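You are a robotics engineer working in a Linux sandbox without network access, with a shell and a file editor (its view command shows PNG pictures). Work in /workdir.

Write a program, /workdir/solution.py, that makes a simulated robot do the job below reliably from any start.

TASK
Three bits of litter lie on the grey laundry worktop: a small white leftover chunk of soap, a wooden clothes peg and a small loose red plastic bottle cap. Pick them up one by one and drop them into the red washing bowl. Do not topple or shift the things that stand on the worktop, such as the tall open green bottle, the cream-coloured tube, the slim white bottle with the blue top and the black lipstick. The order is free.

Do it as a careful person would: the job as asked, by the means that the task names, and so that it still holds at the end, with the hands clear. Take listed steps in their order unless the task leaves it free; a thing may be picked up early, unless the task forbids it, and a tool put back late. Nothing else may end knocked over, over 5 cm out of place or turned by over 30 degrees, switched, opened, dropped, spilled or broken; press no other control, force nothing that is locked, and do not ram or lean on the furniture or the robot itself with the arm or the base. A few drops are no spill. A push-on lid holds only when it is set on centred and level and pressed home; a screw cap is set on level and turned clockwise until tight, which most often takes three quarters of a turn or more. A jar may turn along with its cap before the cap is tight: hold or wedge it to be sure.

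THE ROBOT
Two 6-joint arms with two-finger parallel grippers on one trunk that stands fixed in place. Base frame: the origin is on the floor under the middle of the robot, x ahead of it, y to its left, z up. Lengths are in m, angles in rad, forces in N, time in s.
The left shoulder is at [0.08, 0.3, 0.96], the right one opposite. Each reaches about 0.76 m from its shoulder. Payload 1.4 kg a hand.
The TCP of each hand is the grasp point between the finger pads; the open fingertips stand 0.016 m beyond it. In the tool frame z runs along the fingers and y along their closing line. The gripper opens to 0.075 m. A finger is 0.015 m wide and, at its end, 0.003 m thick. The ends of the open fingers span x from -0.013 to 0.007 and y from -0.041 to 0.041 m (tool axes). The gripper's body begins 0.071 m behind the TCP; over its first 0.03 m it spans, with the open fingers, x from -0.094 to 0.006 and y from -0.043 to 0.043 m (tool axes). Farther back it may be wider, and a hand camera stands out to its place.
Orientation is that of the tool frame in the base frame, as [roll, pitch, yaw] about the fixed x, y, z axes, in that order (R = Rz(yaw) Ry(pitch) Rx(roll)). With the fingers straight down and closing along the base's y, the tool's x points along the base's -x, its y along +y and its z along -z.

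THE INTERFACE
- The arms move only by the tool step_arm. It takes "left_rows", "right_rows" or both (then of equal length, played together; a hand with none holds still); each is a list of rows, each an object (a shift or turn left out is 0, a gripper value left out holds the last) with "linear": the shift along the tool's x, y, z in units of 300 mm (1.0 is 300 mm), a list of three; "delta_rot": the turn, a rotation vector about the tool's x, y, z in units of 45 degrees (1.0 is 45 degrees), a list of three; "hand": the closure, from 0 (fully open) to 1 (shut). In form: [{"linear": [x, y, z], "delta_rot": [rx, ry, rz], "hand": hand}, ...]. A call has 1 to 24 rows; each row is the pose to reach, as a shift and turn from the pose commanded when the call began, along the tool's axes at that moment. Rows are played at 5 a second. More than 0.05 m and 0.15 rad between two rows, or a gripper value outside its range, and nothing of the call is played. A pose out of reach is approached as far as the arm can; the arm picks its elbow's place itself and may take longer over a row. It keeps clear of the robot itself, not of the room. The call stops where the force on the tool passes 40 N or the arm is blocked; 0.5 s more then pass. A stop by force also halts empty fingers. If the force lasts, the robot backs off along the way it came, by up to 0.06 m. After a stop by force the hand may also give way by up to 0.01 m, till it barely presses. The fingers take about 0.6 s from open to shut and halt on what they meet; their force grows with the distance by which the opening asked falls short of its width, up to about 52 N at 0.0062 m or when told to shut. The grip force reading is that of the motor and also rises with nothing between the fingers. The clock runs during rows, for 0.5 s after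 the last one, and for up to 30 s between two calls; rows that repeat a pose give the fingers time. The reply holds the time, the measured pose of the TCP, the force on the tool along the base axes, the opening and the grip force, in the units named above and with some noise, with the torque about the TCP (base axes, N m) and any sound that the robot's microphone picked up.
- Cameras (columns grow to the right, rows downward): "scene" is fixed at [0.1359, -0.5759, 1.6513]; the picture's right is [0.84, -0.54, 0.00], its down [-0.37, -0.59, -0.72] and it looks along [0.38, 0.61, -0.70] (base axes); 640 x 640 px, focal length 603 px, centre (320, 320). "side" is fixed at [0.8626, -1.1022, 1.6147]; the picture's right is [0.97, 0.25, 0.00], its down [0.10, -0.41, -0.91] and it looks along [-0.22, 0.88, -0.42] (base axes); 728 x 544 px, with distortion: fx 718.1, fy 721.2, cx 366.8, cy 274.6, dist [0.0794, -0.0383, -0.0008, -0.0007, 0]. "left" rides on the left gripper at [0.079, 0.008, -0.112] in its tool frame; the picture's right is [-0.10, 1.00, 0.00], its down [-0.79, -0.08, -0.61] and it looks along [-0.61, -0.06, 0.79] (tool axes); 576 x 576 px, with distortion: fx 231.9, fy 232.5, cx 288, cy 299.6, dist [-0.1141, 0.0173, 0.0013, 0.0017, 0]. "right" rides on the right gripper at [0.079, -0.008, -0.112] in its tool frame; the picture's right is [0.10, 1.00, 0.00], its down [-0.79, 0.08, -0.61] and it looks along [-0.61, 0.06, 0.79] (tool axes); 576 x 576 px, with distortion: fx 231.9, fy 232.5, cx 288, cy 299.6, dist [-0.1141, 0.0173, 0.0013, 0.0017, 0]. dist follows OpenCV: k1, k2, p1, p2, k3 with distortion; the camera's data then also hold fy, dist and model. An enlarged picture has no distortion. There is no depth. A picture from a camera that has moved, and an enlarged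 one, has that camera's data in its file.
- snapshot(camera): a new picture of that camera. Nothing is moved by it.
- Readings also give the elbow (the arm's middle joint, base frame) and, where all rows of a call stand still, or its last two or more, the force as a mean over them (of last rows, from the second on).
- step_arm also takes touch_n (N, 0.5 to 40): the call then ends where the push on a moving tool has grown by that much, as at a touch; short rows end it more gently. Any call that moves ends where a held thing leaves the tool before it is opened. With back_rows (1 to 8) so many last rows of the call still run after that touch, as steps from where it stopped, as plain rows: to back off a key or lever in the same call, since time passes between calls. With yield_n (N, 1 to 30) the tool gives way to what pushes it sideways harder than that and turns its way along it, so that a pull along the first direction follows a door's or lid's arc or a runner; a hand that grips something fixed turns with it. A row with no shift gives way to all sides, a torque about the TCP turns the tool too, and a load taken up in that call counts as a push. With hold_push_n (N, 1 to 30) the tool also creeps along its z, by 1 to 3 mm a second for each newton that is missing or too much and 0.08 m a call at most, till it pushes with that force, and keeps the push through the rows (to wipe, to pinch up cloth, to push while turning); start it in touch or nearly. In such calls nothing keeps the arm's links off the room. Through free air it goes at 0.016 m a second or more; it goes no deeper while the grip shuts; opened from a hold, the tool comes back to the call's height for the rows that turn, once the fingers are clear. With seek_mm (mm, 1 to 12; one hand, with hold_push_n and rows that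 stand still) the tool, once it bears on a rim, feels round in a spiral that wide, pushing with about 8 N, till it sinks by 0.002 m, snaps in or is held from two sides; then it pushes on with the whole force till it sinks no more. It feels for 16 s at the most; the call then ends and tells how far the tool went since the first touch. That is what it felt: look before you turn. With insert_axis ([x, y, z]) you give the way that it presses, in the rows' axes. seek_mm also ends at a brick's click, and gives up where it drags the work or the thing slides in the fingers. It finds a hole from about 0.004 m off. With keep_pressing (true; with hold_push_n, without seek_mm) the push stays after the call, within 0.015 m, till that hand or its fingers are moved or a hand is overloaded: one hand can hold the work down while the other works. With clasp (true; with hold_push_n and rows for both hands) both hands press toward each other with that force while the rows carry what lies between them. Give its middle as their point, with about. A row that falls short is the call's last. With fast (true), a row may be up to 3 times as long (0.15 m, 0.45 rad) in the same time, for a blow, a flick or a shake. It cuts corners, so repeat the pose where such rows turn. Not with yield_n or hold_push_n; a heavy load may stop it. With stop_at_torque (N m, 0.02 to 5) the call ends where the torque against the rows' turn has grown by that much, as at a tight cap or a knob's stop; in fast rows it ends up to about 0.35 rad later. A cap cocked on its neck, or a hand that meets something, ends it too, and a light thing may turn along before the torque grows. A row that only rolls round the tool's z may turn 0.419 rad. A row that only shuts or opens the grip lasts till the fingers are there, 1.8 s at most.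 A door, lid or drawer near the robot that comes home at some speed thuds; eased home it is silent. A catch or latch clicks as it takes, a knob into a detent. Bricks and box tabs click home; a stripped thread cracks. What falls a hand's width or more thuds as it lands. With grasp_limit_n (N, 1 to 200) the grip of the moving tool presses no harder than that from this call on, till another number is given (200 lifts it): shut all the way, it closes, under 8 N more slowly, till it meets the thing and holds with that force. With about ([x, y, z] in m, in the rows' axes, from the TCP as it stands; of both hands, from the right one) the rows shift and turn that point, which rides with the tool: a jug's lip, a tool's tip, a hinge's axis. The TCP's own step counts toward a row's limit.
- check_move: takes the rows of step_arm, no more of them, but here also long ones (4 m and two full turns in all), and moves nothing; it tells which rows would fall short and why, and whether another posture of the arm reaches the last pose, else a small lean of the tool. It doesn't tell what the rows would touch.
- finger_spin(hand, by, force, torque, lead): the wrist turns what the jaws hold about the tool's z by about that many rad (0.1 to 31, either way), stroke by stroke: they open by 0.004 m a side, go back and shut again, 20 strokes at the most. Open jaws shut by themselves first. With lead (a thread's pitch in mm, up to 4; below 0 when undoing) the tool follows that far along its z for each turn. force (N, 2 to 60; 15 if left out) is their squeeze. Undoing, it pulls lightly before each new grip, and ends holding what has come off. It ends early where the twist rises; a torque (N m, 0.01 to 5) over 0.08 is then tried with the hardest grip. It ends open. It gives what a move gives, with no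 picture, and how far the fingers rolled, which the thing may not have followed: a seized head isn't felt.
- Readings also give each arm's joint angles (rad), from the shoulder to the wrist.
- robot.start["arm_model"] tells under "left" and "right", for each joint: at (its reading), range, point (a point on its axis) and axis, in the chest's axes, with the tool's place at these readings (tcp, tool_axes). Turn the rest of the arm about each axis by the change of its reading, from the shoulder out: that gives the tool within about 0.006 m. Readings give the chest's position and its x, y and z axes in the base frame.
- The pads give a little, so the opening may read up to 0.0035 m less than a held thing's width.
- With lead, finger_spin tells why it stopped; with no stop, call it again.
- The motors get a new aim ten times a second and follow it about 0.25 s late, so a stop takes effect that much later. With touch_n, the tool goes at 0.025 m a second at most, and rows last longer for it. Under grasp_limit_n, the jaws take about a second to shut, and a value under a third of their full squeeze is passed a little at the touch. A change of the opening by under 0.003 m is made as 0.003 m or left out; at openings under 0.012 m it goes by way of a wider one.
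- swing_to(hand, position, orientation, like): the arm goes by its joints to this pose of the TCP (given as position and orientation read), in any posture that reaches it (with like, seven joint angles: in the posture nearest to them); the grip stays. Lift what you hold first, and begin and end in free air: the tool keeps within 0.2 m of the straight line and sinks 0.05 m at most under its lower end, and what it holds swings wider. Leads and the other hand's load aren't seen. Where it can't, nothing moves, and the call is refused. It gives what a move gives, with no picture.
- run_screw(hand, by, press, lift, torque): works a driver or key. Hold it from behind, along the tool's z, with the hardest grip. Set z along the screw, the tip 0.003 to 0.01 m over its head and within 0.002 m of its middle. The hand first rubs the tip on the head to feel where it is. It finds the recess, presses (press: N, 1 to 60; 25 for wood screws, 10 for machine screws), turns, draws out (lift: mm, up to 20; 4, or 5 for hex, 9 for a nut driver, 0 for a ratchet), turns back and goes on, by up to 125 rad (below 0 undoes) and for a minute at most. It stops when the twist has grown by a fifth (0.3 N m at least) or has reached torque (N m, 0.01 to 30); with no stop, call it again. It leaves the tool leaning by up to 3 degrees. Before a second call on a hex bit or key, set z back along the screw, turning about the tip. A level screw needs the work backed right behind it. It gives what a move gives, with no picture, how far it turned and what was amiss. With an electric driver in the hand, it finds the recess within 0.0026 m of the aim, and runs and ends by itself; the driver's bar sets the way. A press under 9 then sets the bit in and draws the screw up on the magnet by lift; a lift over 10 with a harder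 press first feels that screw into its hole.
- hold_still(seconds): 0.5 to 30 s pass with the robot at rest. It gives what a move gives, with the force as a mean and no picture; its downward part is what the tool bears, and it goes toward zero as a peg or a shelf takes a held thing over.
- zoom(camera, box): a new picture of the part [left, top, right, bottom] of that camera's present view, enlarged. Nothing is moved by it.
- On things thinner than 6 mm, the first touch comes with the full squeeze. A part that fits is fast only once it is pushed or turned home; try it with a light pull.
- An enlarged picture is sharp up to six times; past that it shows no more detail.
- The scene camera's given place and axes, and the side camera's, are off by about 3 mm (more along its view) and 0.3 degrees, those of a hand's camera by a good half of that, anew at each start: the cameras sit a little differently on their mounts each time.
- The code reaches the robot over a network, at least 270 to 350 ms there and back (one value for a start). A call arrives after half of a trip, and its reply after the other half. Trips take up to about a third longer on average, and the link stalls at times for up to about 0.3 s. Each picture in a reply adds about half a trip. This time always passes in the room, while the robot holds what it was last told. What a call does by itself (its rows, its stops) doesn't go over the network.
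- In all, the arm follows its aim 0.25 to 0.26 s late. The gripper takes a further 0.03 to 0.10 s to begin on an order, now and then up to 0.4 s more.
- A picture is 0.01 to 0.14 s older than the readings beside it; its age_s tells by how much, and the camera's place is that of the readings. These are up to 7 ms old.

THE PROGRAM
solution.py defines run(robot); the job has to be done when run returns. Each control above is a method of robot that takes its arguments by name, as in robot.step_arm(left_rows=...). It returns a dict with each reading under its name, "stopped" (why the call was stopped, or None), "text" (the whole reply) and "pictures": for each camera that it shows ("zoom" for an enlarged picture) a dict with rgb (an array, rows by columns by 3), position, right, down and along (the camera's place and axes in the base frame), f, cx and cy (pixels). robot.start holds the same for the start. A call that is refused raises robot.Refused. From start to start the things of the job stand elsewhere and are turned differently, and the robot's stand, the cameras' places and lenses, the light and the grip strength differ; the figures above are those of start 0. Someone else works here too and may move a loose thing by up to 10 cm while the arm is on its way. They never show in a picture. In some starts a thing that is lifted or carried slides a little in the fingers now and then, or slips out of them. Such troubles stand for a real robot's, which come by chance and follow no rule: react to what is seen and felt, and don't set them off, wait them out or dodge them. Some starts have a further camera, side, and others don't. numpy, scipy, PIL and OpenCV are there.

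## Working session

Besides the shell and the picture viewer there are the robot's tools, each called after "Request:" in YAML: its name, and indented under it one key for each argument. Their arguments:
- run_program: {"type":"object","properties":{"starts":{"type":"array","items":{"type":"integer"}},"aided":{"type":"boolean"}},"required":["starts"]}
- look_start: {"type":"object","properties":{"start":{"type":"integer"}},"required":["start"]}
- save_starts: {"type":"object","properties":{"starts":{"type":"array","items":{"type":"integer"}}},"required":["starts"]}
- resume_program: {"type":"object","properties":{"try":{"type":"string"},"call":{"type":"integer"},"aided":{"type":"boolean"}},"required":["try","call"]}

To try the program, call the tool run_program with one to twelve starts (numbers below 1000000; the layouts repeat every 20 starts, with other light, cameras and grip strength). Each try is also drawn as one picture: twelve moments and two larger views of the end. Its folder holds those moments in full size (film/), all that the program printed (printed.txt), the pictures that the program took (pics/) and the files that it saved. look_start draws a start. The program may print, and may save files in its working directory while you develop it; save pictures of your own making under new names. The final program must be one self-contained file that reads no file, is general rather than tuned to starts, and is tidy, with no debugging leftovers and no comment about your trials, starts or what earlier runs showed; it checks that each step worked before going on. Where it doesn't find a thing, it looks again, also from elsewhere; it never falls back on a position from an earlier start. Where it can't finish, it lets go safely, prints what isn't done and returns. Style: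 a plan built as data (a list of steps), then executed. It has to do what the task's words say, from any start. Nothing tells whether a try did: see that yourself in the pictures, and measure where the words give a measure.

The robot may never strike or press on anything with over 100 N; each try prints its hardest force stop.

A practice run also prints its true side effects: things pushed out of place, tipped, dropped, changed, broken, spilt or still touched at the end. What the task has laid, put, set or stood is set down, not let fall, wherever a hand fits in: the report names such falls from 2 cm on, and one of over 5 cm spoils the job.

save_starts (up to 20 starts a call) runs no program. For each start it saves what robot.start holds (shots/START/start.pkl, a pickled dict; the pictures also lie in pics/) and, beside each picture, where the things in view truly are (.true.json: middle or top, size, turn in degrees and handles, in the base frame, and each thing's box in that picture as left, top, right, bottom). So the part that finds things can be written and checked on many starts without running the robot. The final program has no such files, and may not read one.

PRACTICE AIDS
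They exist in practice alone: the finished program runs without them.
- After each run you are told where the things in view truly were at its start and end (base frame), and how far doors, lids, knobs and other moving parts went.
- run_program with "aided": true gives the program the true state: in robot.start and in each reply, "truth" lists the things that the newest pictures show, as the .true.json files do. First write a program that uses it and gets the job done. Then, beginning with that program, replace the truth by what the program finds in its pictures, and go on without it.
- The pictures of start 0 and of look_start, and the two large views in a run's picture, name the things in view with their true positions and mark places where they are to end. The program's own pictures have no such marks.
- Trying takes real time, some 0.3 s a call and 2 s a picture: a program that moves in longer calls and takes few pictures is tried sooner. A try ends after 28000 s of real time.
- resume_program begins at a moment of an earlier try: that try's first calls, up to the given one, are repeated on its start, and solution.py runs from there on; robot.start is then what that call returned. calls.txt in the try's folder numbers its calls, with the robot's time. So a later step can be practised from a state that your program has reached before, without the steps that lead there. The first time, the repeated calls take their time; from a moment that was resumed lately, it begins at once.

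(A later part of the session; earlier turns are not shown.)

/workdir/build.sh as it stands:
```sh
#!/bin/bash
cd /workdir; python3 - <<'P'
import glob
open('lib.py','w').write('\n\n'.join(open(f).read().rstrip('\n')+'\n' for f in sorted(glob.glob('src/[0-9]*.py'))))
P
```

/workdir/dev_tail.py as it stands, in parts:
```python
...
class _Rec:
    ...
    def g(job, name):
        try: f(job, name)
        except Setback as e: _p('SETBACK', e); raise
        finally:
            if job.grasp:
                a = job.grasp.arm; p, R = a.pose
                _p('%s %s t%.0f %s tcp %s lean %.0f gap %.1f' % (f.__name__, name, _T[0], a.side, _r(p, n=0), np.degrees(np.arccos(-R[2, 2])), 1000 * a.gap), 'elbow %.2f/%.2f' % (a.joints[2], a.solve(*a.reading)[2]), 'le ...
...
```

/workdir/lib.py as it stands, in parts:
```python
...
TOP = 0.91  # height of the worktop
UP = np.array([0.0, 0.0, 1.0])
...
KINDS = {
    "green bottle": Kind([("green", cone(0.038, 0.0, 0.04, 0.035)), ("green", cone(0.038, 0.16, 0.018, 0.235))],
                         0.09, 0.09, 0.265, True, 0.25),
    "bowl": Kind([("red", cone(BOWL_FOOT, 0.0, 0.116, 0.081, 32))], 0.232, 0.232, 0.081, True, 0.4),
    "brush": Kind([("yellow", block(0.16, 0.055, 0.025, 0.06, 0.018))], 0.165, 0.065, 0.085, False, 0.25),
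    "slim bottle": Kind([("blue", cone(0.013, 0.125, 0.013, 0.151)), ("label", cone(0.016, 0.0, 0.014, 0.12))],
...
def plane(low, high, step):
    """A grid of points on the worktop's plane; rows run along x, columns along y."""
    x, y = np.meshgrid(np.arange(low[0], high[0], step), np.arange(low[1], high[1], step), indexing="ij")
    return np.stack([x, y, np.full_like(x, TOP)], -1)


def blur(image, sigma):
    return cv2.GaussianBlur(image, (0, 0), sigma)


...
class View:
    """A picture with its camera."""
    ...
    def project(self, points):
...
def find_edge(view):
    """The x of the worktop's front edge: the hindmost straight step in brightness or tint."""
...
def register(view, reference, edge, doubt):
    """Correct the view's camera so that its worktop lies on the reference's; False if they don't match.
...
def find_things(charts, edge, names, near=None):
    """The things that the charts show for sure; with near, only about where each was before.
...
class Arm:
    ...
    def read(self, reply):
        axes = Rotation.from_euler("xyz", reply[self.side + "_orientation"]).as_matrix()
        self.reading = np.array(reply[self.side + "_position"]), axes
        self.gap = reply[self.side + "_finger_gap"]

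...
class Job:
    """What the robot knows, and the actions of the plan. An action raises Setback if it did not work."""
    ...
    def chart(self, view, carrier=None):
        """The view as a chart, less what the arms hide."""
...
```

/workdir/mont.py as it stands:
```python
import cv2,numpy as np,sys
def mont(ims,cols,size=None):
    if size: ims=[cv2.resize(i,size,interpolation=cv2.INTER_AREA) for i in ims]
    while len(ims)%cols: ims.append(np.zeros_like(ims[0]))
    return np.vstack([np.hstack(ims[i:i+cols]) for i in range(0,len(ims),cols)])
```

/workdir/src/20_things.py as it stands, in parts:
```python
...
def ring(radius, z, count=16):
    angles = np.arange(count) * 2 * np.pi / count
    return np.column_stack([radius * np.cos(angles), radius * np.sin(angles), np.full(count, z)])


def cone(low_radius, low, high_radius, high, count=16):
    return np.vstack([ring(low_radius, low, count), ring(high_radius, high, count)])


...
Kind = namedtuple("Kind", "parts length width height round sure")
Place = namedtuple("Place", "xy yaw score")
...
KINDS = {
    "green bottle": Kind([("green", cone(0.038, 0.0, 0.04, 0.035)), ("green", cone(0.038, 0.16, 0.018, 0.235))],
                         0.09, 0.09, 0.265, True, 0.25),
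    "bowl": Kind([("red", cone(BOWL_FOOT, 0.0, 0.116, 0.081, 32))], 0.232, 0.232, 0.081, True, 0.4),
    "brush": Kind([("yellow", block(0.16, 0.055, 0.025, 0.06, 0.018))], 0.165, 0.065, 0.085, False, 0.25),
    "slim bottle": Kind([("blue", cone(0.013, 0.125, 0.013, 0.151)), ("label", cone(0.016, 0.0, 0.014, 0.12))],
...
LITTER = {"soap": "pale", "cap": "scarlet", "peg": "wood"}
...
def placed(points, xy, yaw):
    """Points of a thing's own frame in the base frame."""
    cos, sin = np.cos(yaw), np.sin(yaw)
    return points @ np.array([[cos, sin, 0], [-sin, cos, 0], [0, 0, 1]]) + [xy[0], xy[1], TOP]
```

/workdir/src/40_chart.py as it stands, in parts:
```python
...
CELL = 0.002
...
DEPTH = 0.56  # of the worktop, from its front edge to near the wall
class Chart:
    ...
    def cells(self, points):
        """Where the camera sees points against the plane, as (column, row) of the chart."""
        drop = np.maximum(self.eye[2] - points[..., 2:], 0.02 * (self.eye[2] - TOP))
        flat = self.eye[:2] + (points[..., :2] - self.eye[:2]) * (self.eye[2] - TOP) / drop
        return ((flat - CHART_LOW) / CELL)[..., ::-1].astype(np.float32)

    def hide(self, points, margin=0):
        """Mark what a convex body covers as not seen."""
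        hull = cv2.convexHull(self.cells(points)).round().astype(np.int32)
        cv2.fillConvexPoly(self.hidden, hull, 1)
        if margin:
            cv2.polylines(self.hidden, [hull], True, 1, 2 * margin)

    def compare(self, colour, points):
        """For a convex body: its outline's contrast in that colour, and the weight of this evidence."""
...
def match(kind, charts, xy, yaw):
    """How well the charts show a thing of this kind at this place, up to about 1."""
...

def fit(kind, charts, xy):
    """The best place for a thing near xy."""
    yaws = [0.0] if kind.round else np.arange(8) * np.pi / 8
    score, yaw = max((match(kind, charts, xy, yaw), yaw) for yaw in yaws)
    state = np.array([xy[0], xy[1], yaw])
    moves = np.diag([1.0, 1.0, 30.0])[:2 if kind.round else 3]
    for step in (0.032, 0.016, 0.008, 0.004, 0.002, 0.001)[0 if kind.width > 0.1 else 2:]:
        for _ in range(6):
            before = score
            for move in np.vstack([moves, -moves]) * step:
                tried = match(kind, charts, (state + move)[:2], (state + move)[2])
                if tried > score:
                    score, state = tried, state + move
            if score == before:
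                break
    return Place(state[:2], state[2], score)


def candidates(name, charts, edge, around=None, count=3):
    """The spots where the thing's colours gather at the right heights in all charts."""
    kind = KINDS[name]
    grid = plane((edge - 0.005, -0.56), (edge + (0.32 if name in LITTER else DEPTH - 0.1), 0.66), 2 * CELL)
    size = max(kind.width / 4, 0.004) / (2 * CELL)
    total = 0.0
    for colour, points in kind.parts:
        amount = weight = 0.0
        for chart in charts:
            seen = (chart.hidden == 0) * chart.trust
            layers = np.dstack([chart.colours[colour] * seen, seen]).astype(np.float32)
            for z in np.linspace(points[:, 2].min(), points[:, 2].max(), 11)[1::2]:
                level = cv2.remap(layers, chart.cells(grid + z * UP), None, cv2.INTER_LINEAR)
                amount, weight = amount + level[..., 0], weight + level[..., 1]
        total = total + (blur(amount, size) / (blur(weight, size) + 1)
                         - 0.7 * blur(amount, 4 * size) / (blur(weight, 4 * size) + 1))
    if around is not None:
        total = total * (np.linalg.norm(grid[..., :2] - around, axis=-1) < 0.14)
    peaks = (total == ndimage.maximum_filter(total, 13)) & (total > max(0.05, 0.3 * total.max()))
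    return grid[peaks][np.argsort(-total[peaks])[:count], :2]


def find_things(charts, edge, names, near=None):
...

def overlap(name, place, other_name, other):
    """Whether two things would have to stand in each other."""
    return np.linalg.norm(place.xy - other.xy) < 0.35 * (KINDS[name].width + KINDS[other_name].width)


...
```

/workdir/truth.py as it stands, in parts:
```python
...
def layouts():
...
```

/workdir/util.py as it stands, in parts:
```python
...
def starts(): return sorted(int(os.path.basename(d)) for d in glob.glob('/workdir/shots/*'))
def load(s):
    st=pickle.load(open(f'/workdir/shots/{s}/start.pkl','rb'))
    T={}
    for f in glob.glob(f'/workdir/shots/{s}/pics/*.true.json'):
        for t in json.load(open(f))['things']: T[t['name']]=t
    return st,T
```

```bash
cd /workdir; python3 - <<'E'
import cv2,numpy as np,glob
a=[cv2.imread(sorted(glob.glob(f'runs/012_start{s}/pics/*scene.png'))[1]) for s in (5,18)]
b=[cv2.resize(cv2.imread(sorted(glob.glob(f'runs/012_start{s}/pics/*side.png'))[1]),(640,478)) for s in (5,18)]
cv2.imwrite('/tmp/v.png',np.vstack([np.hstack(a),np.hstack(b)]))
E
grep -E "see[0-9]" runs/012_start18/debug.txt | cut -c1-220 | head -4; grep -E "see[0-9]" runs/012_start5/debug.txt | cut -c1-220 | head -3
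```

```text
[6]    see2 e0.500 bowl(786,73,0|0.79) brus(613,600,85|0.59) slim(878,-243,0|0.53) tube(745,-262,112|0.75) lips(645,375,0|0.66) cap(625,214,0|0.72) peg(549,-28,133|0.55) soap(671,-78,168|0.64)
[12]    see4 e0.500 bowl(785,72,0|0.82) brus(613,600,85|0.60) slim(878,-243,0|0.53) tube(745,-262,112|0.73) lips(646,375,0|0.74) cap(625,214,0|0.80) peg(559,-40,132|0.45) soap(669,-80,166|0.70)
[22]    see6 e0.500 bowl(785,73,0|0.86) brus(613,601,85|0.50) slim(880,-242,0|0.57) tube(745,-262,112|0.70) lips(646,375,0|0.75) cap(625,214,0|0.83) peg(551,-30,133|0.58) soap(669,-80,166|0.72)
[28]    see8 e0.500 bowl(785,73,0|0.87) brus(614,603,87|0.52) slim(880,-242,0|0.56) tube(745,-262,112|0.69) lips(646,374,0|0.76) cap(625,213,0|0.84) peg(559,-40,132|0.46) soap(669,-80,166|0.72)
[6]    see2 e0.516 bowl(777,39,0|0.74) brus(605,480,97|0.44) slim(901,-287,0|0.53) tube(789,-273,62|0.74) lips(637,340,0|0.64) cap(618,179,0|0.51) peg(602,136,166|0.45) soap(645,-453,163|0.40)
[12]    see4 e0.516 gree(811,226,0|0.27) bowl(777,47,0|0.77) brus(603,481,95|0.40) slim(901,-287,0|0.54) tube(789,-273,62|0.72) lips(637,340,0|0.69) cap(616,183,0|0.67) peg(601,136,166|0.50) soap(542,-121,24|0.53)
[23]    see2 e0.516 bowl(777,39,0|0.74) brus(605,480,97|0.44) slim(901,-287,0|0.53) tube(789,-273,62|0.74) lips(637,340,0|0.64) cap(618,179,0|0.51) peg(602,136,166|0.45) soap(597,-174,19|0.47)
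```

View /tmp/v.png

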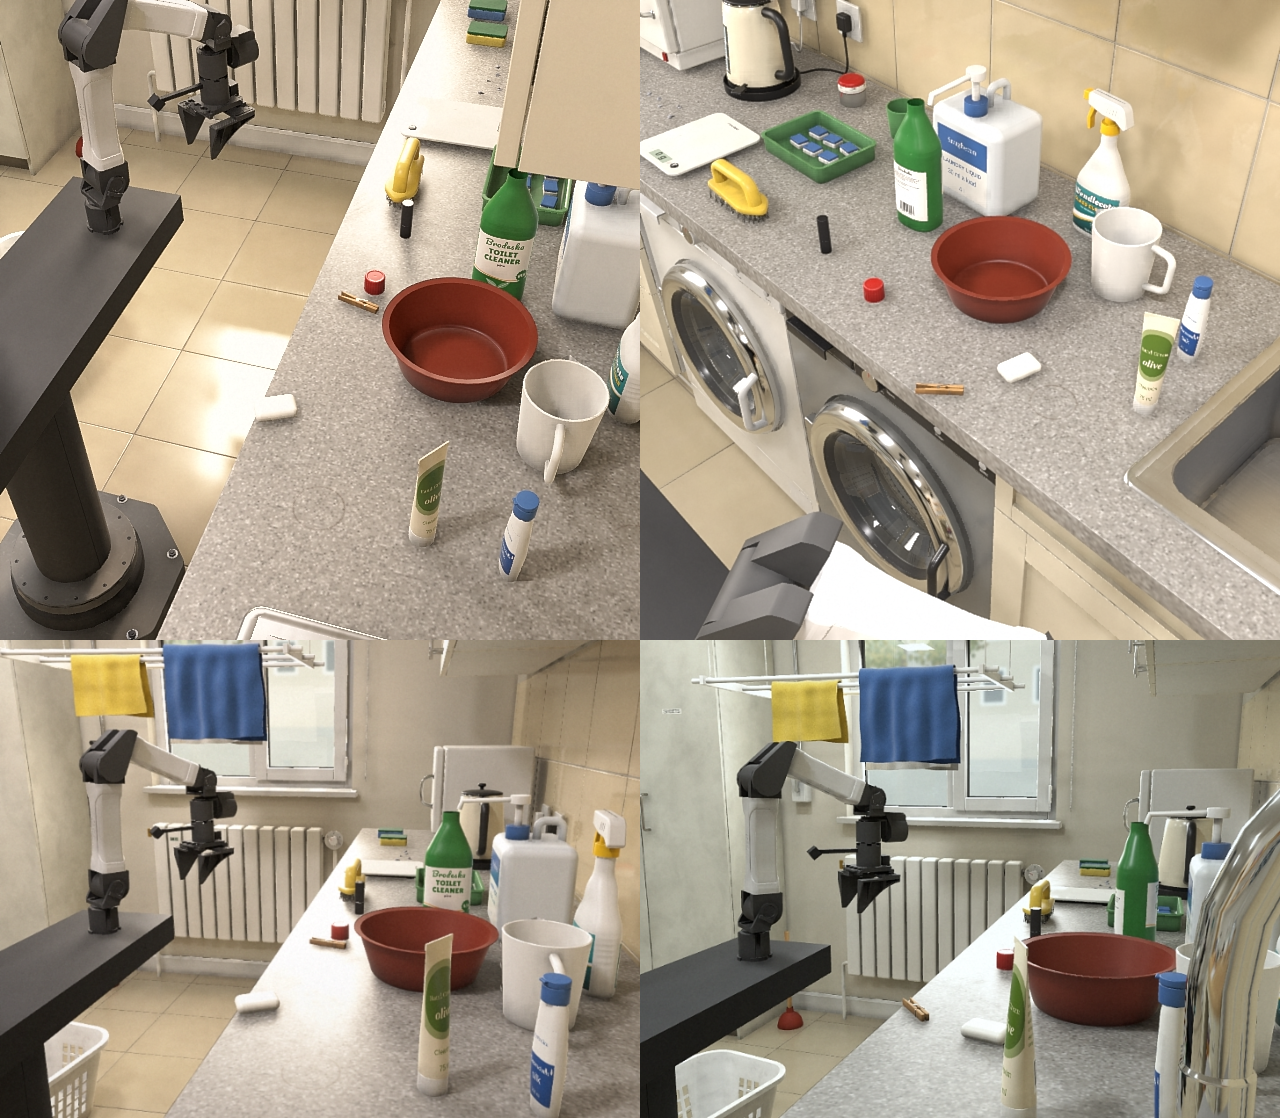

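```bash
cd /workdir; cat util.py; cat > t_det.py <<'E'
from lib import *; from truth import *; import sys
from multiprocessing import Pool
cv2.setNumThreads(1)
L=layouts()
class Fake:
    def __init__(s,st): s.start=st
def setup(s,cams):
    st=pickle.load(open(f'shots/{s}/start.pkl','rb')); job=Job(Fake(st))
    vs=[View(st['pictures'][c]) for c in cams if c in st['pictures']]
    ok=len(vs)>1 and register(vs[1],vs[0],job.edge,(0.008,0.006))
    return job,vs,[job.chart(v) for v in vs]
def one(a):
    s,cams=a; job,vs,ch=setup(s,cams); f=find_things(ch,job.edge,set(KINDS)); T=L[s%20]; r={}
    for n,t in NAMES.items():
        if n in f and t in T: r[n]=(np.linalg.norm(f[n].xy-T[t]['centre'][:2]),f[n].score)
        elif n in f: r[n]=(np.nan,f[n].score)
    return s,job.edge-(T[NAMES['brush']]['centre'][0]-0.088),r
if __name__=='__main__':
    for cams in eval(sys.argv[1]):
        R=Pool(2).map(one,[(s,cams) for s in starts()])
        print(cams,'edge err',np.round(1000*np.percentile([e for _,e,_ in R],[0,10,50,90,100])),[(s,round(1000*e)) for s,e,_ in R if abs(e)>0.014])
        for n in NAMES:
            good=[r[n] for _,_,r in R if n in r and not r[n][0]>0.04]
            print(f'  {n:12s} good {len(good)} err med %.0f max %.0f score p10 %.2f'%(1000*np.nanmedian([g[0] for g in good]),1000*np.nanmax([g[0] for g in good]),np.percentile([g[1] for g in good],10)),'miss',[s for s,_,r in R if n not in r],'wrong',[(s,round(1000*r[n][0]),round(float(r[n][1]),2)) for s,_,r in R if n in r and r[n][0]>0.04])
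E
time python3 t_det.py "[('scene','side'),('scene',)]"
```

```text
import json,pickle,glob,os,numpy as np
def starts(): return sorted(int(os.path.basename(d)) for d in glob.glob('/workdir/shots/*'))
def load(s):
    st=pickle.load(open(f'/workdir/shots/{s}/start.pkl','rb'))
    T={}
    for f in glob.glob(f'/workdir/shots/{s}/pics/*.true.json'):
        for t in json.load(open(f))['things']: T[t['name']]=t
    return st,T
('scene', 'side') edge err [-72. -10.  -2.   4.  76.] [(22, -72), (39, 76), (8047, -20), (15054, -56), (20059, -20)]
  bowl         good 60 err med 7 max 22 score p10 0.73 miss [] wrong []
  green bottle good 51 err med 12 max 33 score p10 0.30 miss [3, 5, 18, 22, 23, 39, 10049, 15054] wrong [(6045, 419, 0.33)]
  brush        good 49 err med 9 max 28 score p10 0.34 miss [1, 8, 10, 17, 18, 24, 29, 31, 4043, 9048, 16055] wrong []
  slim bottle  good 59 err med 5 max 23 score p10 0.43 miss [] wrong [(7, 610, 0.27)]
  tube         good 57 err med 6 max 22 score p10 0.50 miss [] wrong [(2, 225, 0.31), (1040, 768, 0.45), (14053, 452, 0.37)]
  lipstick     good 59 err med 6 max 20 score p10 0.61 miss [] wrong [(34, 434, 0.65)]
  cap          good 59 err med 6 max 20 score p10 0.65 miss [2041] wrong []
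  peg          good 57 err med 6 max 17 score p10 0.42 miss [9, 17, 10049] wrong []
  soap         good 59 err med 5 max 16 score p10 0.57 miss [9048] wrong []
('scene',) edge err [-72. -10.  -2.   4.  76.] [(22, -72), (39, 76), (8047, -20), (15054, -56), (20059, -20)]
  bowl         good 60 err med 7 max 22 score p10 0.75 miss [] wrong []
  green bottle good 46 err med 15 max 32 score p10 0.32 miss [2, 3, 5, 9, 12, 15, 19, 22, 23, 39, 3042, 6045, 15054] wrong [(38, 41, 0.29)]
  brush        good 35 err med 11 max 37 score p10 0.33 miss [0, 1, 3, 8, 10, 17, 18, 21, 23, 24, 27, 28, 29, 31, 37, 39, 1040, 4043, 8047, 9048, 12051, 13052, 16055, 20059] wrong [(19, 93, 0.43)]
  slim bottle  good 58 err med 6 max 22 score p10 0.42 miss [] wrong [(7, 207, 0.31), (5044, 655, 0.33)]
  tube         good 54 err med 8 max 30 score p10 0.49 miss [] wrong [(2, 225, 0.31), (10, 297, 0.39), (17, 425, 0.3), (31, 41, 0.36), (1040, 426, 0.35), (16055, 40, 0.5)]
  lipstick     good 59 err med 6 max 21 score p10 0.55 miss [] wrong [(14053, 428, 0.56)]
  cap          good 57 err med 6 max 20 score p10 0.65 miss [1, 31, 2041] wrong []
  peg          good 53 err med 7 max 20 score p10 0.38 miss [4, 9, 10, 17, 37, 5044, 10049] wrong []
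  soap         good 57 err med 6 max 18 score p10 0.58 miss [5] wrong [(7, 235, 0.45), (6045, 809, 0.49)]
real	0m48.473s
user	1m19.755s
sys	0m3.279s
```

```bash
cd /workdir; cat > t_edge.py <<'E'
from t_det import *
rows=[]
for s in eval(sys.argv[1]):
    st=pickle.load(open(f'shots/{s}/start.pkl','rb')); v=View(st['pictures']['scene']); e=find_edge(v); t=L[s%20][NAMES['brush']]['centre'][0]-0.088
    im=v.rgb[...,::-1].astype(np.uint8).copy()
    for x,c in((e,(0,0,255)),(t,(0,255,0))):
        p=v.project(np.array([[x,y,TOP] for y in np.arange(-0.35,0.36,0.05)])); [cv2.circle(im,tuple(q.astype(int).tolist()),3,c,-1) for q in p]
    cv2.putText(im,str(s),(10,30),0,1,(255,0,0),2); rows.append(cv2.resize(im,(480,480),interpolation=cv2.INTER_AREA))
from mont import mont
cv2.imwrite('/tmp/v.png',mont(rows,3))
E
python3 t_edge.py "[22,39,15054,8047,20059,18]"
```

```text
(no output)
```

View /tmp/v.png

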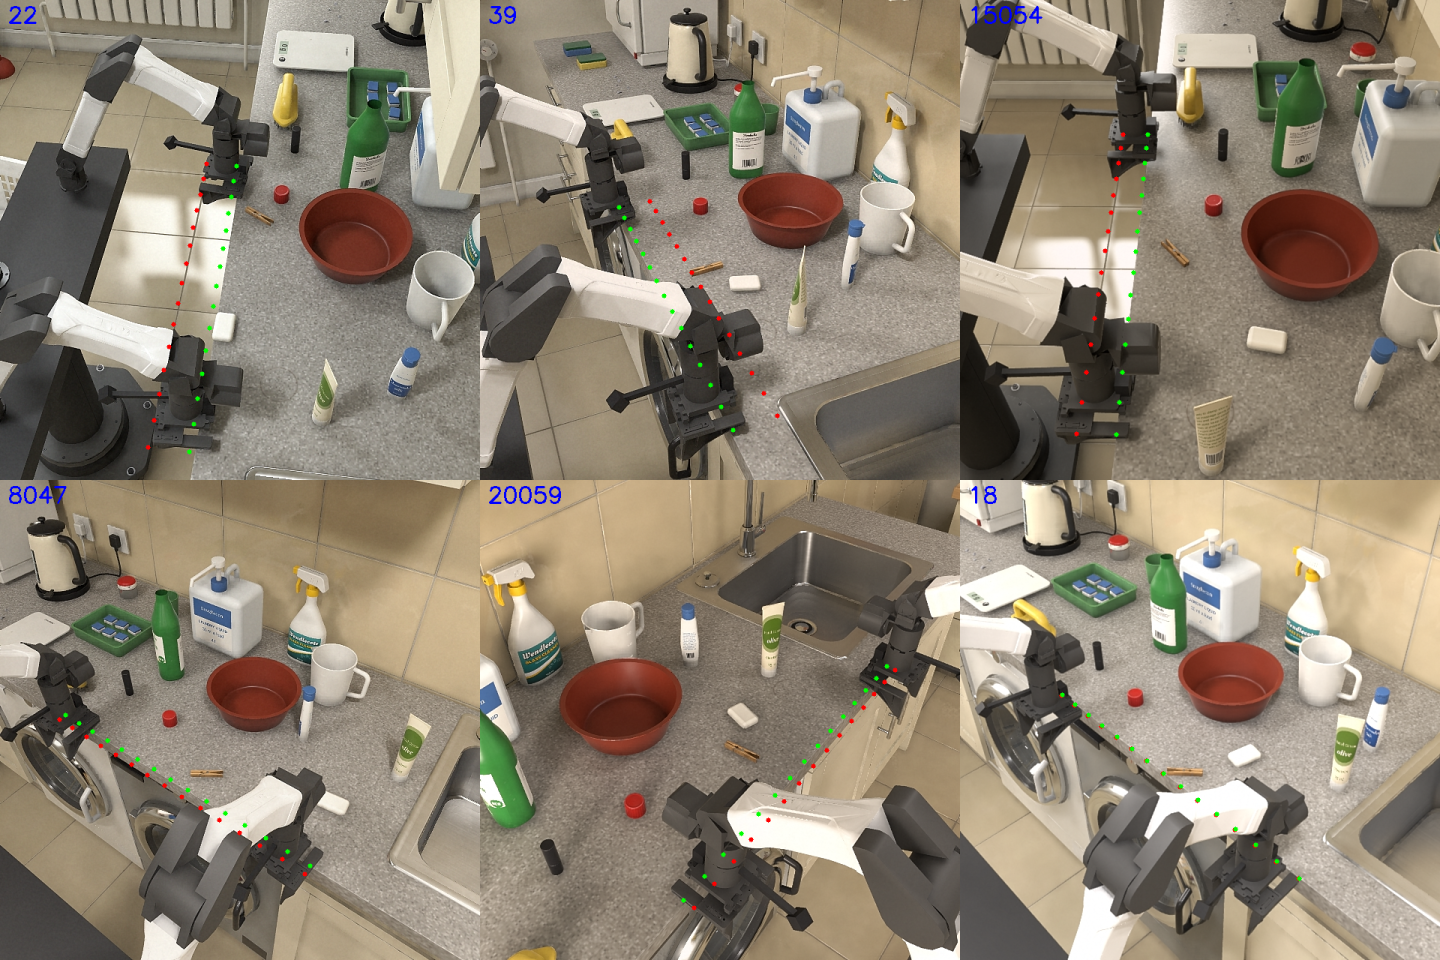

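```bash
cd /workdir; cat > t_green.py <<'E'
from t_det import *
np.set_printoptions(precision=2,suppress=True,linewidth=200)
P=[]
for s in starts():
    st=pickle.load(open(f'shots/{s}/start.pkl','rb')); P.append((st['left_position'],st['right_position'],[L[s%20][NAMES['brush']]['centre'][0]-0.088]*3))
P=np.array(P); print(P.min(0),P.max(0),(P[:,2,0]-P[:,0,0]).min())
for l in range(20):
    T=L[l]; b=np.array(T[NAMES['bowl']]['centre'][:2]); print(l,T[NAMES['green bottle']]['centre'][:2]-b if NAMES['green bottle'] in T else None,end='; ')
print(); print(L[18][NAMES['green bottle']])
for s in (3,5,18,23,10049,6045,0,1):
    job,vs,ch=setup(s,('scene','side')); xy=np.array(L[s%20][NAMES['green bottle']]['centre'][:2]); k=KINDS['green bottle']
    pl=fit(k,ch,xy); print(s,'fit',pl.xy-xy,round(float(pl.score),2),[np.array([c.compare(col,placed(p,pl.xy,0)) for c in ch]).ravel() for col,p in k.parts],'cands',(candidates('green bottle',ch,job.edge)-xy).tolist().__repr__()[:0],np.round(candidates('green bottle',ch,job.edge)-xy,2).tolist())
E
python3 t_green.py
```

```text
[[ 0.39  0.3   0.88]
 [ 0.31 -0.3   0.88]
 [ 0.47  0.47  0.47]] [[ 0.4   0.3   0.9 ]
 [ 0.4  -0.3   0.89]
 [ 0.52  0.52  0.52]] 0.0702000000000001
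0 [0.   0.22]; 1 None; 2 [0.02 0.2 ]; 3 None; 4 None; 5 [0.04 0.18]; 6 [0.03 0.29]; 7 None; 8 None; 9 [0.01 0.28]; 10 [0.05 0.2 ]; 11 [0.03 0.32]; 12 None; 13 None; 14 None; 15 [0.05 0.28]; 16 [0.02 0.26]; 17 [0.04 0.18]; 18 [0.05 0.25]; 19 None; 
{'name': 'toilet cleaner bottle', 'centre': [0.826, 0.332, 1.041], 'size': [0.088, 0.07, 0.263], 'yaw': 94.0, 'tilt': 0, 'foot_top_z': [0.91, 1.173], 'box': [357, 488, 406, 609]}Traceback (most recent call last):
  File "/workdir/t_green.py", line 11, in <module>
    job,vs,ch=setup(s,('scene','side')); xy=np.array(L[s%20][NAMES['green bottle']]['centre'][:2]); k=KINDS['green bottle']
                                                     ~~~~~~~^^^^^^^^^^^^^^^^^^^^^^^
KeyError: 'toilet cleaner bottle'
```

```bash
cd /workdir; sed -i 's/for s in (3,5,18,23,10049,6045,0,1):/for s in (5,18,10049,6045,0,2,15,9):/' t_green.py; python3 t_green.py | tail -8
```

```text
5 fit [-0.01 -0.01] 0.2 [array([0.09, 1.01, 0.  , 0.7 ]), array([0.41, 1.01, 0.  , 0.  ])] cands  [[-0.01, -0.02], [-0.02, 0.22]]
18 fit [ 0.   -0.01] 0.22 [array([ 0.35,  1.  , -0.09,  0.6 ]), array([0.33, 0.86, 0.  , 0.  ])] cands  [[-0.02, -0.03], [-0.01, 0.24], [-0.18, 0.12]]
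10049 fit [0.01 0.  ] 0.24 [array([0.14, 1.  , 0.33, 0.98]), array([0.3 , 1.  , 0.37, 0.35])] cands  [[-0.0, -0.02], [0.01, 0.23], [0.11, 0.1]]
6045 fit [-0.01 -0.01] 0.26 [array([0.08, 1.01, 0.22, 1.01]), array([0.38, 0.84, 0.49, 0.77])] cands  [[-0.01, 0.02], [-0.03, 0.42], [0.09, 0.42]]
0 fit [0.   0.01] 0.32 [array([0.55, 1.  , 0.18, 0.79]), array([0.35, 0.7 , 0.39, 0.25])] cands  [[0.0, 0.01], [0.01, 0.38], [0.11, 0.21]]
2 fit [-0.01  0.01] 0.3 [array([0.1 , 1.01, 0.49, 1.01]), array([0.17, 1.01, 0.54, 0.99])] cands  [[-0.01, 0.0], [0.03, 0.19], [-0.01, 0.34]]
15 fit [-0.   -0.01] 0.31 [array([0.4 , 1.01, 0.33, 0.53]), array([0.01, 1.01, 0.61, 1.  ])] cands  [[-0.01, -0.02], [-0.03, -0.16], [-0.1, -0.34]]
9 fit [-0.    0.02] 0.41 [array([0.24, 1.01, 0.65, 1.  ]), array([0.28, 0.96, 0.64, 1.  ])] cands  [[0.01, 0.0], [-0.03, 0.25], [0.07, 0.23]]
```

```bash
cd /workdir; cat > t_green2.py <<'E'
from t_det import *
V={'old':KINDS['green bottle'].parts,
   'whole':[('green',np.vstack([cone(0.039,0,0.039,0.16),ring(0.018,0.235)]))],
   'whole2':[('green',np.vstack([cone(0.039,0,0.039,0.16),ring(0.015,0.26)]))],
   'whole+sh':[('green',np.vstack([cone(0.039,0,0.039,0.16),ring(0.018,0.235)])),('green',cone(0.038,0.16,0.015,0.26))]}
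def one(s):
    out={}
    for cams in (('scene','side'),('scene',)):
        job,vs,ch=setup(s,cams); T=L[s%20]; b=np.array(T[NAMES['bowl']]['centre'][:2]); t=T.get(NAMES['green bottle'])
        for k,parts in V.items():
            KINDS['green bottle']=kind=KINDS['green bottle']._replace(parts=parts)
            pl=[fit(kind,ch,xy) for xy in candidates('green bottle',ch,job.edge)]
            ok=lambda p: np.linalg.norm(p.xy-t['centre'][:2])<0.045 if t else (abs(p.xy[0]-b[0]-0.03)<0.07 and 0.14<p.xy[1]-b[1]<0.35)
            out[k,len(cams)]=(max([p.score for p in pl if ok(p)]+[0]),max([p.score for p in pl if not ok(p)]+[0]))
    return out
R=Pool(2).map(one,starts())
for k in R[0]:
    a=np.array([r[k] for r in R]); print(k,'true pct',np.round(np.percentile(a[:,0],[0,5,10,25,50]),2),'false pct',np.round(np.percentile(a[:,1],[50,90,100]),2),'false wins',[(s,np.round(x,2).tolist()) for s,x in zip(starts(),a) if x[1]>x[0] and x[1]>0.2])
E
time python3 t_green2.py
```

```text
('old', 2) true pct [0.13 0.19 0.2  0.3  0.34] false pct [0.18 0.24 0.33] false wins [(22, [0.13, 0.23]), (6045, [0.2, 0.33])]
('whole', 2) true pct [0.   0.   0.23 0.33 0.4 ] false pct [0.2  0.31 0.41] false wins [(5, [0.22, 0.26]), (6, [0.0, 0.22]), (22, [0.0, 0.25]), (39, [0.0, 0.23]), (10049, [0.0, 0.28])]
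('whole2', 2) true pct [0.   0.   0.21 0.32 0.42] false pct [0.2  0.32 0.4 ] false wins [(5, [0.22, 0.24]), (22, [0.0, 0.25]), (39, [0.0, 0.22]), (3042, [0.0, 0.35]), (10049, [0.0, 0.26])]
('whole+sh', 2) true pct [0.   0.21 0.26 0.33 0.42] false pct [0.12 0.29 0.4 ] false wins [(15, [0.0, 0.29]), (19, [0.18, 0.22]), (6045, [0.35, 0.37])]
('old', 1) true pct [0.15 0.17 0.21 0.27 0.36] false pct [0.19 0.24 0.31] false wins [(2, [0.15, 0.2]), (22, [0.16, 0.21]), (3042, [0.18, 0.24])]
('whole', 1) true pct [0.   0.   0.   0.29 0.39] false pct [0.25 0.37 0.43] false wins [(2, [0.0, 0.3]), (4, [0.33, 0.36]), (5, [0.28, 0.28]), (9, [0.0, 0.34]), (15, [0.0, 0.22]), (19, [0.0, 0.23]), (22, [0.0, 0.29]), (37, [0.0, 0.34]), (3042, [0.0, 0.28]), (7046, [0.19, 0.3]), (12051, [0.3, 0.37]), (16055, [0.0, 0.29])]
('whole2', 1) true pct [0.   0.   0.   0.3  0.39] false pct [0.26 0.35 0.41] false wins [(2, [0.0, 0.3]), (5, [0.25, 0.26]), (6, [0.3, 0.31]), (15, [0.0, 0.2]), (19, [0.0, 0.23]), (22, [0.0, 0.28]), (25, [0.0, 0.28]), (37, [0.0, 0.32]), (3042, [0.0, 0.3]), (7046, [0.21, 0.29]), (12051, [0.3, 0.35])]
('whole+sh', 1) true pct [0.   0.18 0.24 0.3  0.4 ] false pct [0.13 0.29 0.41] false wins [(15, [0.0, 0.27]), (18, [0.0, 0.33]), (10049, [0.27, 0.29])]
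real	0m35.582s
user	1m5.038s
sys	0m1.886s
```

```bash
cd /workdir; python3 - <<'E'
s=open('t_green2.py').read()
a=s.index("V={"); b=s.index("def one")
s=s[:a]+'''W=('green',np.vstack([cone(0.039,0,0.039,0.16),ring(0.018,0.235)])); F=('green',cone(0.038,0,0.04,0.035)); S=('green',cone(0.038,0.16,0.018,0.235)); S2=('green',cone(0.038,0.16,0.015,0.26)); S3=('green',cone(0.04,0.13,0.015,0.26))
V={'old':[F,S],'FS2':[F,S2],'FWS':[F,W,S2],'WS':[W,S2],'WS3':[W,S3]}
'''+s[b:]
s=s.replace("        for k,parts in V.items():","        find_things(ch,job.edge,{'bowl'})\n        for k,parts in V.items():")
open('t_green2.py','w').write(s)
E
time python3 t_green2.py
```

```text
('old', 2) true pct [0.   0.19 0.23 0.3  0.35] false pct [0.18 0.25 0.35] false wins [(15, [0.17, 0.24]), (22, [0.16, 0.23]), (1040, [0.0, 0.28]), (6045, [0.28, 0.33])]
('FS2', 2) true pct [0.17 0.22 0.24 0.29 0.38] false pct [0.18 0.25 0.34] false wins [(15, [0.17, 0.23]), (22, [0.17, 0.23]), (1040, [0.23, 0.26])]
('FWS', 2) true pct [0.   0.19 0.25 0.31 0.37] false pct [0.18 0.25 0.3 ] false wins [(1040, [0.0, 0.27])]
('WS', 2) true pct [0.   0.2  0.23 0.31 0.41] false pct [0.14 0.28 0.4 ] false wins [(15, [0.0, 0.21]), (18, [0.0, 0.32]), (6045, [0.33, 0.37])]
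('WS3', 2) true pct [0.   0.24 0.31 0.35 0.41] false pct [0.14 0.26 0.41] false wins [(15, [0.0, 0.23])]
('old', 1) true pct [0.15 0.19 0.21 0.28 0.37] false pct [0.18 0.25 0.31] false wins [(2, [0.15, 0.2]), (22, [0.16, 0.21]), (3042, [0.2, 0.24])]
('FS2', 1) true pct [0.17 0.19 0.24 0.28 0.39] false pct [0.18 0.24 0.3 ] false wins [(22, [0.17, 0.2]), (3042, [0.22, 0.23])]
('FWS', 1) true pct [0.16 0.18 0.23 0.28 0.37] false pct [0.19 0.26 0.33] false wins [(2, [0.16, 0.21]), (9, [0.2, 0.2]), (22, [0.18, 0.21])]
('WS', 1) true pct [0.   0.18 0.24 0.31 0.39] false pct [0.13 0.29 0.41] false wins [(15, [0.0, 0.29]), (18, [0.0, 0.32]), (10049, [0.27, 0.29])]
('WS3', 1) true pct [0.   0.23 0.27 0.33 0.39] false pct [0.13 0.28 0.43] false wins [(15, [0.0, 0.29]), (7046, [0.23, 0.23])]
real	0m53.462s
user	1m33.242s
sys	0m2.262s
```

```bash
cd /workdir; python3 - <<'E'
s=open('src/20_things.py').read()
a=s.index('    "green bottle": Kind'); b=s.index('    "bowl": Kind'); c=s.index('    "brush": Kind')
s=s[:a]+s[b:c]+'''    "green bottle": Kind([("green", np.vstack([cone(0.039, 0.0, 0.039, 0.16), ring(0.018, 0.235)])),
                          ("green", cone(0.04, 0.13, 0.015, 0.26))], 0.09, 0.09, 0.265, True, 0.25),
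'''+s[c:]
open('src/20_things.py','w').write(s)
E
./build.sh; cat > t_show.py <<'E'
from t_det import *
from mont import mont
rows=[]
for s,n,cams in eval(sys.argv[1]):
    job,vs,ch=setup(s,('scene','side')[:cams]); f=find_things(ch,job.edge,set(KINDS)); t=L[s%20][NAMES[n]]['centre'][:2]
    for c in ch: c.hidden=c.unseen.copy()
    print(s,n,'true fit',round(float(fit(KINDS[n],ch,np.array(t)).score),2),'found',f.get(n))
    v=vs[0]; im=v.rgb[...,::-1].astype(np.uint8).copy()
    for xy,c in((f[n].xy if n in f else t,(0,0,255)),(t,(0,255,0))): cv2.circle(im,tuple(v.project(np.array([*xy,TOP])).astype(int).tolist()),9,c,2)
    cv2.putText(im,f'{s} {n}',(10,30),0,1,(255,0,0),2); rows.append(cv2.resize(im,(400,400),interpolation=cv2.INTER_AREA))
cv2.imwrite('/tmp/v.png',mont(rows,4))
E
python3 t_show.py "[(2,'tube',2),(1040,'tube',2),(14053,'tube',2),(10,'tube',1),(17,'tube',1),(34,'lipstick',2),(7,'slim bottle',2),(5044,'slim bottle',1),(14053,'lipstick',1),(6045,'soap',1),(7,'soap',1),(9048,'soap',2)]"
```

```text
2 tube true fit 0.6 found Place(xy=array([ 0.468, -0.194]), yaw=np.float64(0.36), score=np.float64(0.3050558435925184))
1040 tube true fit 0.53 found Place(xy=array([0.487, 0.501]), yaw=np.float64(2.8388935718910693), score=np.float64(0.452293830061134))
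14053 tube true fit 0.59 found Place(xy=array([0.477, 0.109]), yaw=np.float64(-0.30000000000000004), score=np.float64(0.3717873975033008))
10 tube true fit 0.37 found Place(xy=array([0.454, 0.022]), yaw=np.float64(0.15269908169872415), score=np.float64(0.39095382057838307))
17 tube true fit 0.54 found Place(xy=array([ 0.473, -0.051]), yaw=np.float64(-0.21), score=np.float64(0.29616025788469874))
34 lipstick true fit 0.62 found Place(xy=array([ 0.873, -0.08 ]), yaw=np.float64(0.0), score=np.float64(0.642954442811302))
7 slim bottle true fit 0.43 found Place(xy=array([0.758, 0.41 ]), yaw=np.float64(0.0), score=np.float64(0.31284705232421844))
5044 slim bottle true fit 0.31 found Place(xy=array([0.889, 0.412]), yaw=np.float64(0.0), score=np.float64(0.3315543903129486))
14053 lipstick true fit 0.45 found Place(xy=array([ 0.827, -0.034]), yaw=np.float64(0.0), score=np.float64(0.5701733431164094))
6045 soap true fit 0.48 found Place(xy=array([0.54 , 0.699]), yaw=np.float64(1.5707963267948966), score=np.float64(0.48586443479911573))
7 soap true fit 0.72 found Place(xy=array([ 0.765, -0.14 ]), yaw=np.float64(1.2407963267948967), score=np.float64(0.44781838160241144))
9048 soap true fit 0.34 found None
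```

View /tmp/v.png

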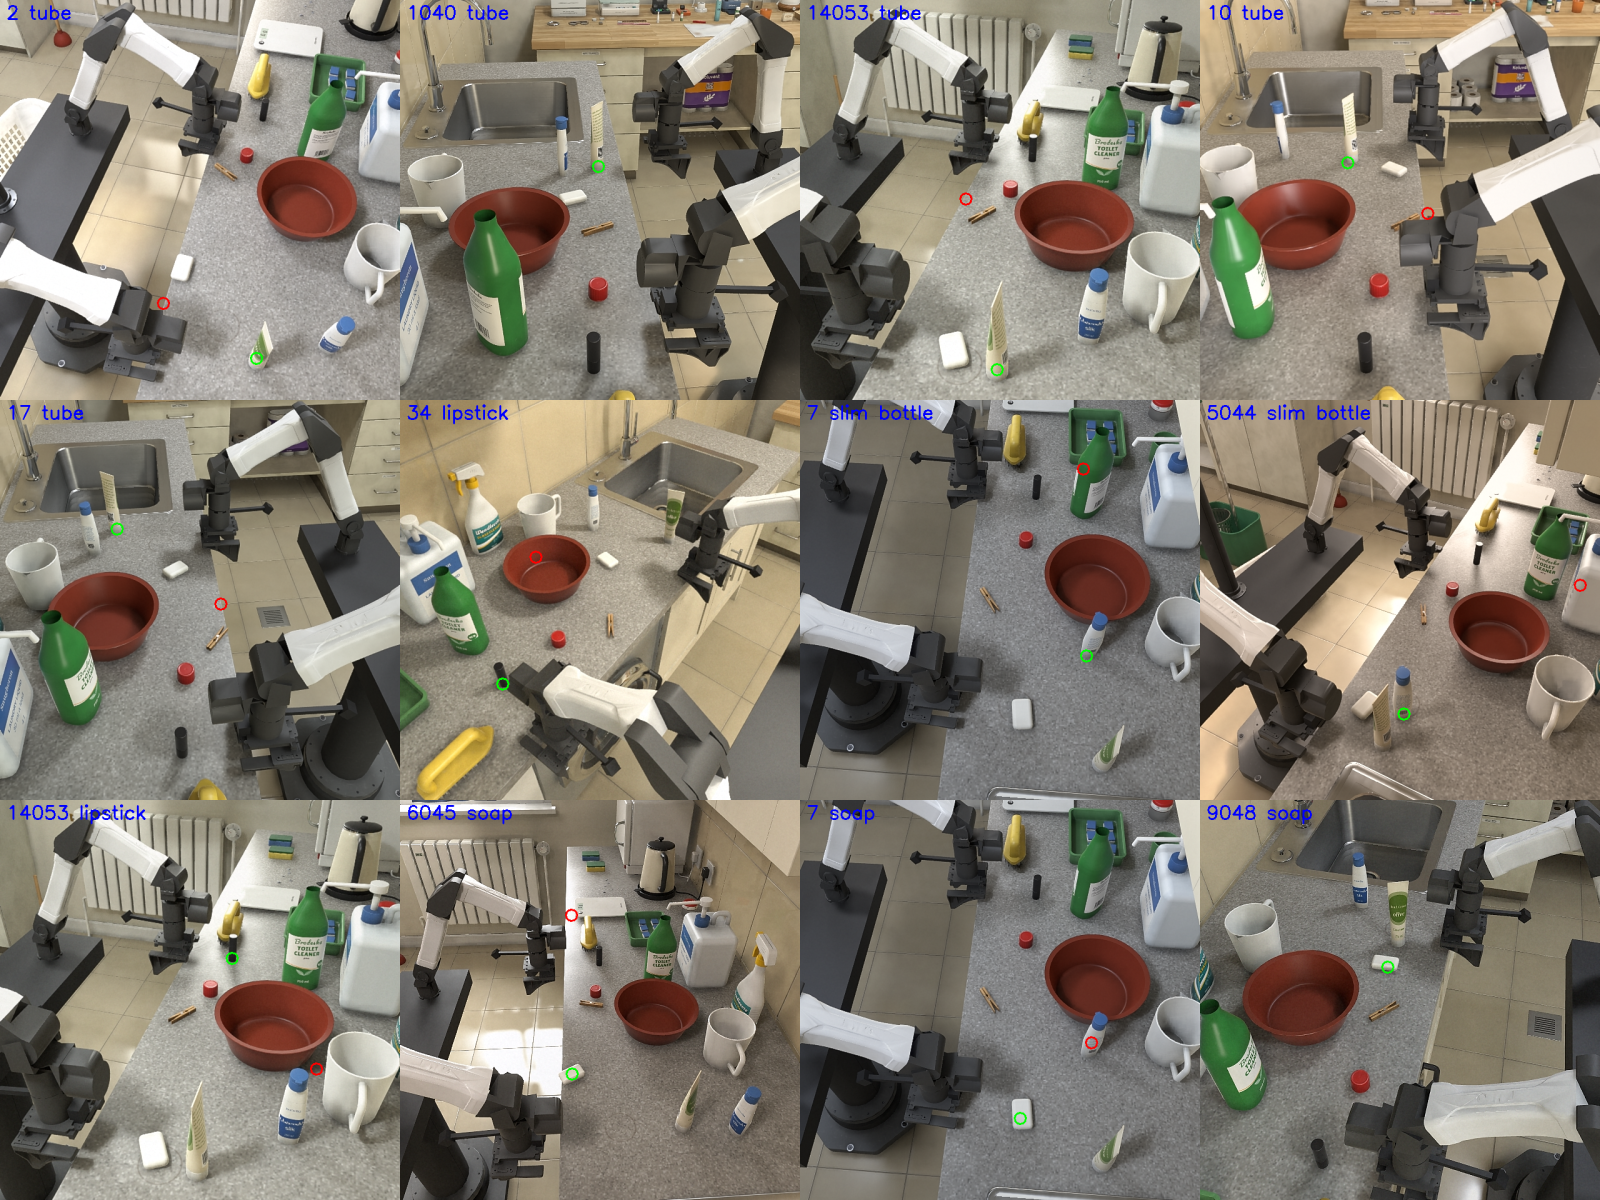

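```bash
cd /workdir; python3 - <<'E'
s=open('src/40_chart.py').read()
a=s.index("def fit("); b=s.index("def overlap(")
s=s[:a]+'''def fit(kind, charts, xy):
    """The best place for a thing near xy."""
    yaws = [0.0] if kind.round else np.arange(8) * np.pi / 8
    score, yaw = max((match(kind, charts, xy, yaw), yaw) for yaw in yaws)
    state = np.array([xy[0], xy[1], yaw])
    for step in (0.032, 0.016, 0.008, 0.004, 0.002, 0.001)[0 if kind.width > 0.1 else 2:]:
        for _ in range(6):
            before, cos, sin = score, np.cos(state[2]), np.sin(state[2])
            moves = np.array([[cos, sin, 0], [-sin, cos, 0], [0, 0, 30]])[:2 if kind.round else 3]
            for move in np.vstack([moves, -moves]) * step:
                tried = match(kind, charts, (state + move)[:2], (state + move)[2])
                if tried > score:
                    score, state = tried, state + move
            if score == before:
                break
    return Place(state[:2], state[2], score)


def candidates(name, charts, edge, before=None):
    """The spots where the thing's colours gather at the right heights; near its place before, if it has one."""
    kind = KINDS[name]
    far = (edge + 0.32, 0.5) if name in LITTER else (edge + DEPTH - 0.1, 0.66)
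    grid = plane((edge - 0.005, -0.56), far, 2 * CELL)
    size = max(kind.width / 4, 0.004) / (2 * CELL)
    total = 0.0
    for colour, points in kind.parts:
        amount = weight = 0.0
        for chart in charts:
            seen = (chart.hidden == 0) * chart.trust
            layers = np.dstack([chart.colours[colour] * seen, seen]).astype(np.float32)
            for z in np.linspace(points[:, 2].min(), points[:, 2].max(), 11)[1::2]:
                level = cv2.remap(layers, chart.cells(grid + z * UP), None, cv2.INTER_LINEAR)
                amount, weight = amount + level[..., 0], weight + level[..., 1]
        total = total + (blur(amount, size) / (blur(weight, size) + 1)
                         - 0.7 * blur(amount, 4 * size) / (blur(weight, 4 * size) + 1))
    if before:
        total = total * (np.linalg.norm(grid[..., :2] - before.xy, axis=-1) < 0.13)
    peaks = (total == ndimage.maximum_filter(total, 13)) & (total > max(0.05, 0.2 * total.max()))
    spots = grid[peaks][np.argsort(-total[peaks]), :2]
    return [before.xy, *spots[:2]] if before else spots[:8]


def find_things(charts, edge, names, known):
    """The things that the charts show for sure. Each is hidden from the search for the next.

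    Where a place is known from before, it takes nearly as good a sight to believe in another.
    """
    found = {}
    for chart in charts:
        chart.hidden = chart.unseen.copy()
    for name in (name for name in KINDS if name in names):
        kind, before = KINDS[name], known.get(name)
        places = [fit(kind, charts, xy) for xy in candidates(name, charts, edge, before)]
        places = [place for place in places if place.score >= kind.sure
                  and not any(overlap(name, place, *other) for other in found.items())
                  and (not before or place.score > 0.7 * before.score or apart(place, before) < 0.01)]
        if places:
            found[name] = max(places, key=lambda place: place.score)
        place = found.get(name, before)
        if place:
            body = np.vstack([points for _, points in kind.parts])
            for chart in charts:
                chart.hide(placed(np.vstack([body, body * [0.7, 0.7, 0]]), place.xy, place.yaw), margin=2)
    return found


def apart(place, other):
    return np.linalg.norm(place.xy - other.xy)


'''+s[b:]
s=s.replace("return np.linalg.norm(place.xy - other.xy) < 0.35 *","return apart(place, other) < 0.35 *")
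open('src/40_chart.py','w').write(s)
for f in ('t_det.py','t_show.py'):
    s=open(f).read().replace("find_things(ch,job.edge,set(KINDS))","find_things(ch,job.edge,set(KINDS),{})")
    s=s.replace("job=Job(Fake(st))","job=Job(Fake(st)); job.edge=find_edge(View(st['pictures']['scene'])); t=L[s%20][NAMES['brush']]['centre'][0]-0.088; job.edge=job.edge if abs(job.edge-t)<0.03 else t")
    open(f,'w').write(s)
s=open('t_inbowl.py').read().replace("edge,{'bowl'})","edge,{'bowl'},{})"); open('t_inbowl.py','w').write(s)
E
./build.sh; time python3 t_det.py "[('scene','side'),('scene',)]"
```

```text
('scene', 'side') edge err [-20. -10.  -2.   4.   6.] [(8047, -20), (20059, -20)]
  bowl         good 60 err med 7 max 22 score p10 0.66 miss [] wrong []
  green bottle good 56 err med 8 max 23 score p10 0.33 miss [15, 21, 39, 7046] wrong []
  brush        good 50 err med 9 max 38 score p10 0.33 miss [1, 8, 10, 18, 24, 29, 31, 4043, 9048, 16055] wrong []
  slim bottle  good 59 err med 6 max 23 score p10 0.43 miss [] wrong [(7, 583, 0.31)]
  tube         good 60 err med 6 max 26 score p10 0.50 miss [] wrong []
  lipstick     good 59 err med 6 max 20 score p10 0.61 miss [] wrong [(34, 434, 0.64)]
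  cap          good 59 err med 6 max 20 score p10 0.65 miss [2041] wrong []
  peg          good 57 err med 5 max 18 score p10 0.43 miss [9, 17, 10049] wrong []
  soap         good 58 err med 5 max 16 score p10 0.58 miss [9048] wrong [(5, 379, 0.44)]
('scene',) edge err [-20. -10.  -2.   4.   6.] [(8047, -20), (20059, -20)]
  bowl         good 60 err med 8 max 22 score p10 0.74 miss [] wrong []
  green bottle good 54 err med 7 max 34 score p10 0.31 miss [9, 21, 22, 39, 7046] wrong [(15, 136, 0.29)]
  brush        good 36 err med 11 max 38 score p10 0.31 miss [0, 1, 3, 8, 10, 18, 21, 23, 24, 27, 28, 29, 31, 37, 39, 1040, 4043, 8047, 9048, 12051, 13052, 16055, 20059] wrong [(19, 94, 0.43)]
  slim bottle  good 59 err med 6 max 22 score p10 0.42 miss [] wrong [(5044, 690, 0.36)]
  tube         good 59 err med 7 max 33 score p10 0.48 miss [] wrong [(10, 366, 0.41)]
  lipstick     good 59 err med 6 max 21 score p10 0.55 miss [] wrong [(14053, 428, 0.57)]
  cap          good 57 err med 6 max 20 score p10 0.64 miss [1, 31, 2041] wrong []
  peg          good 54 err med 5 max 19 score p10 0.41 miss [4, 9, 10, 17, 5044, 10049] wrong []
  soap         good 59 err med 5 max 17 score p10 0.58 miss [] wrong [(5, 170, 0.47)]
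real	1m0.543s
user	1m48.793s
sys	0m3.022s
```

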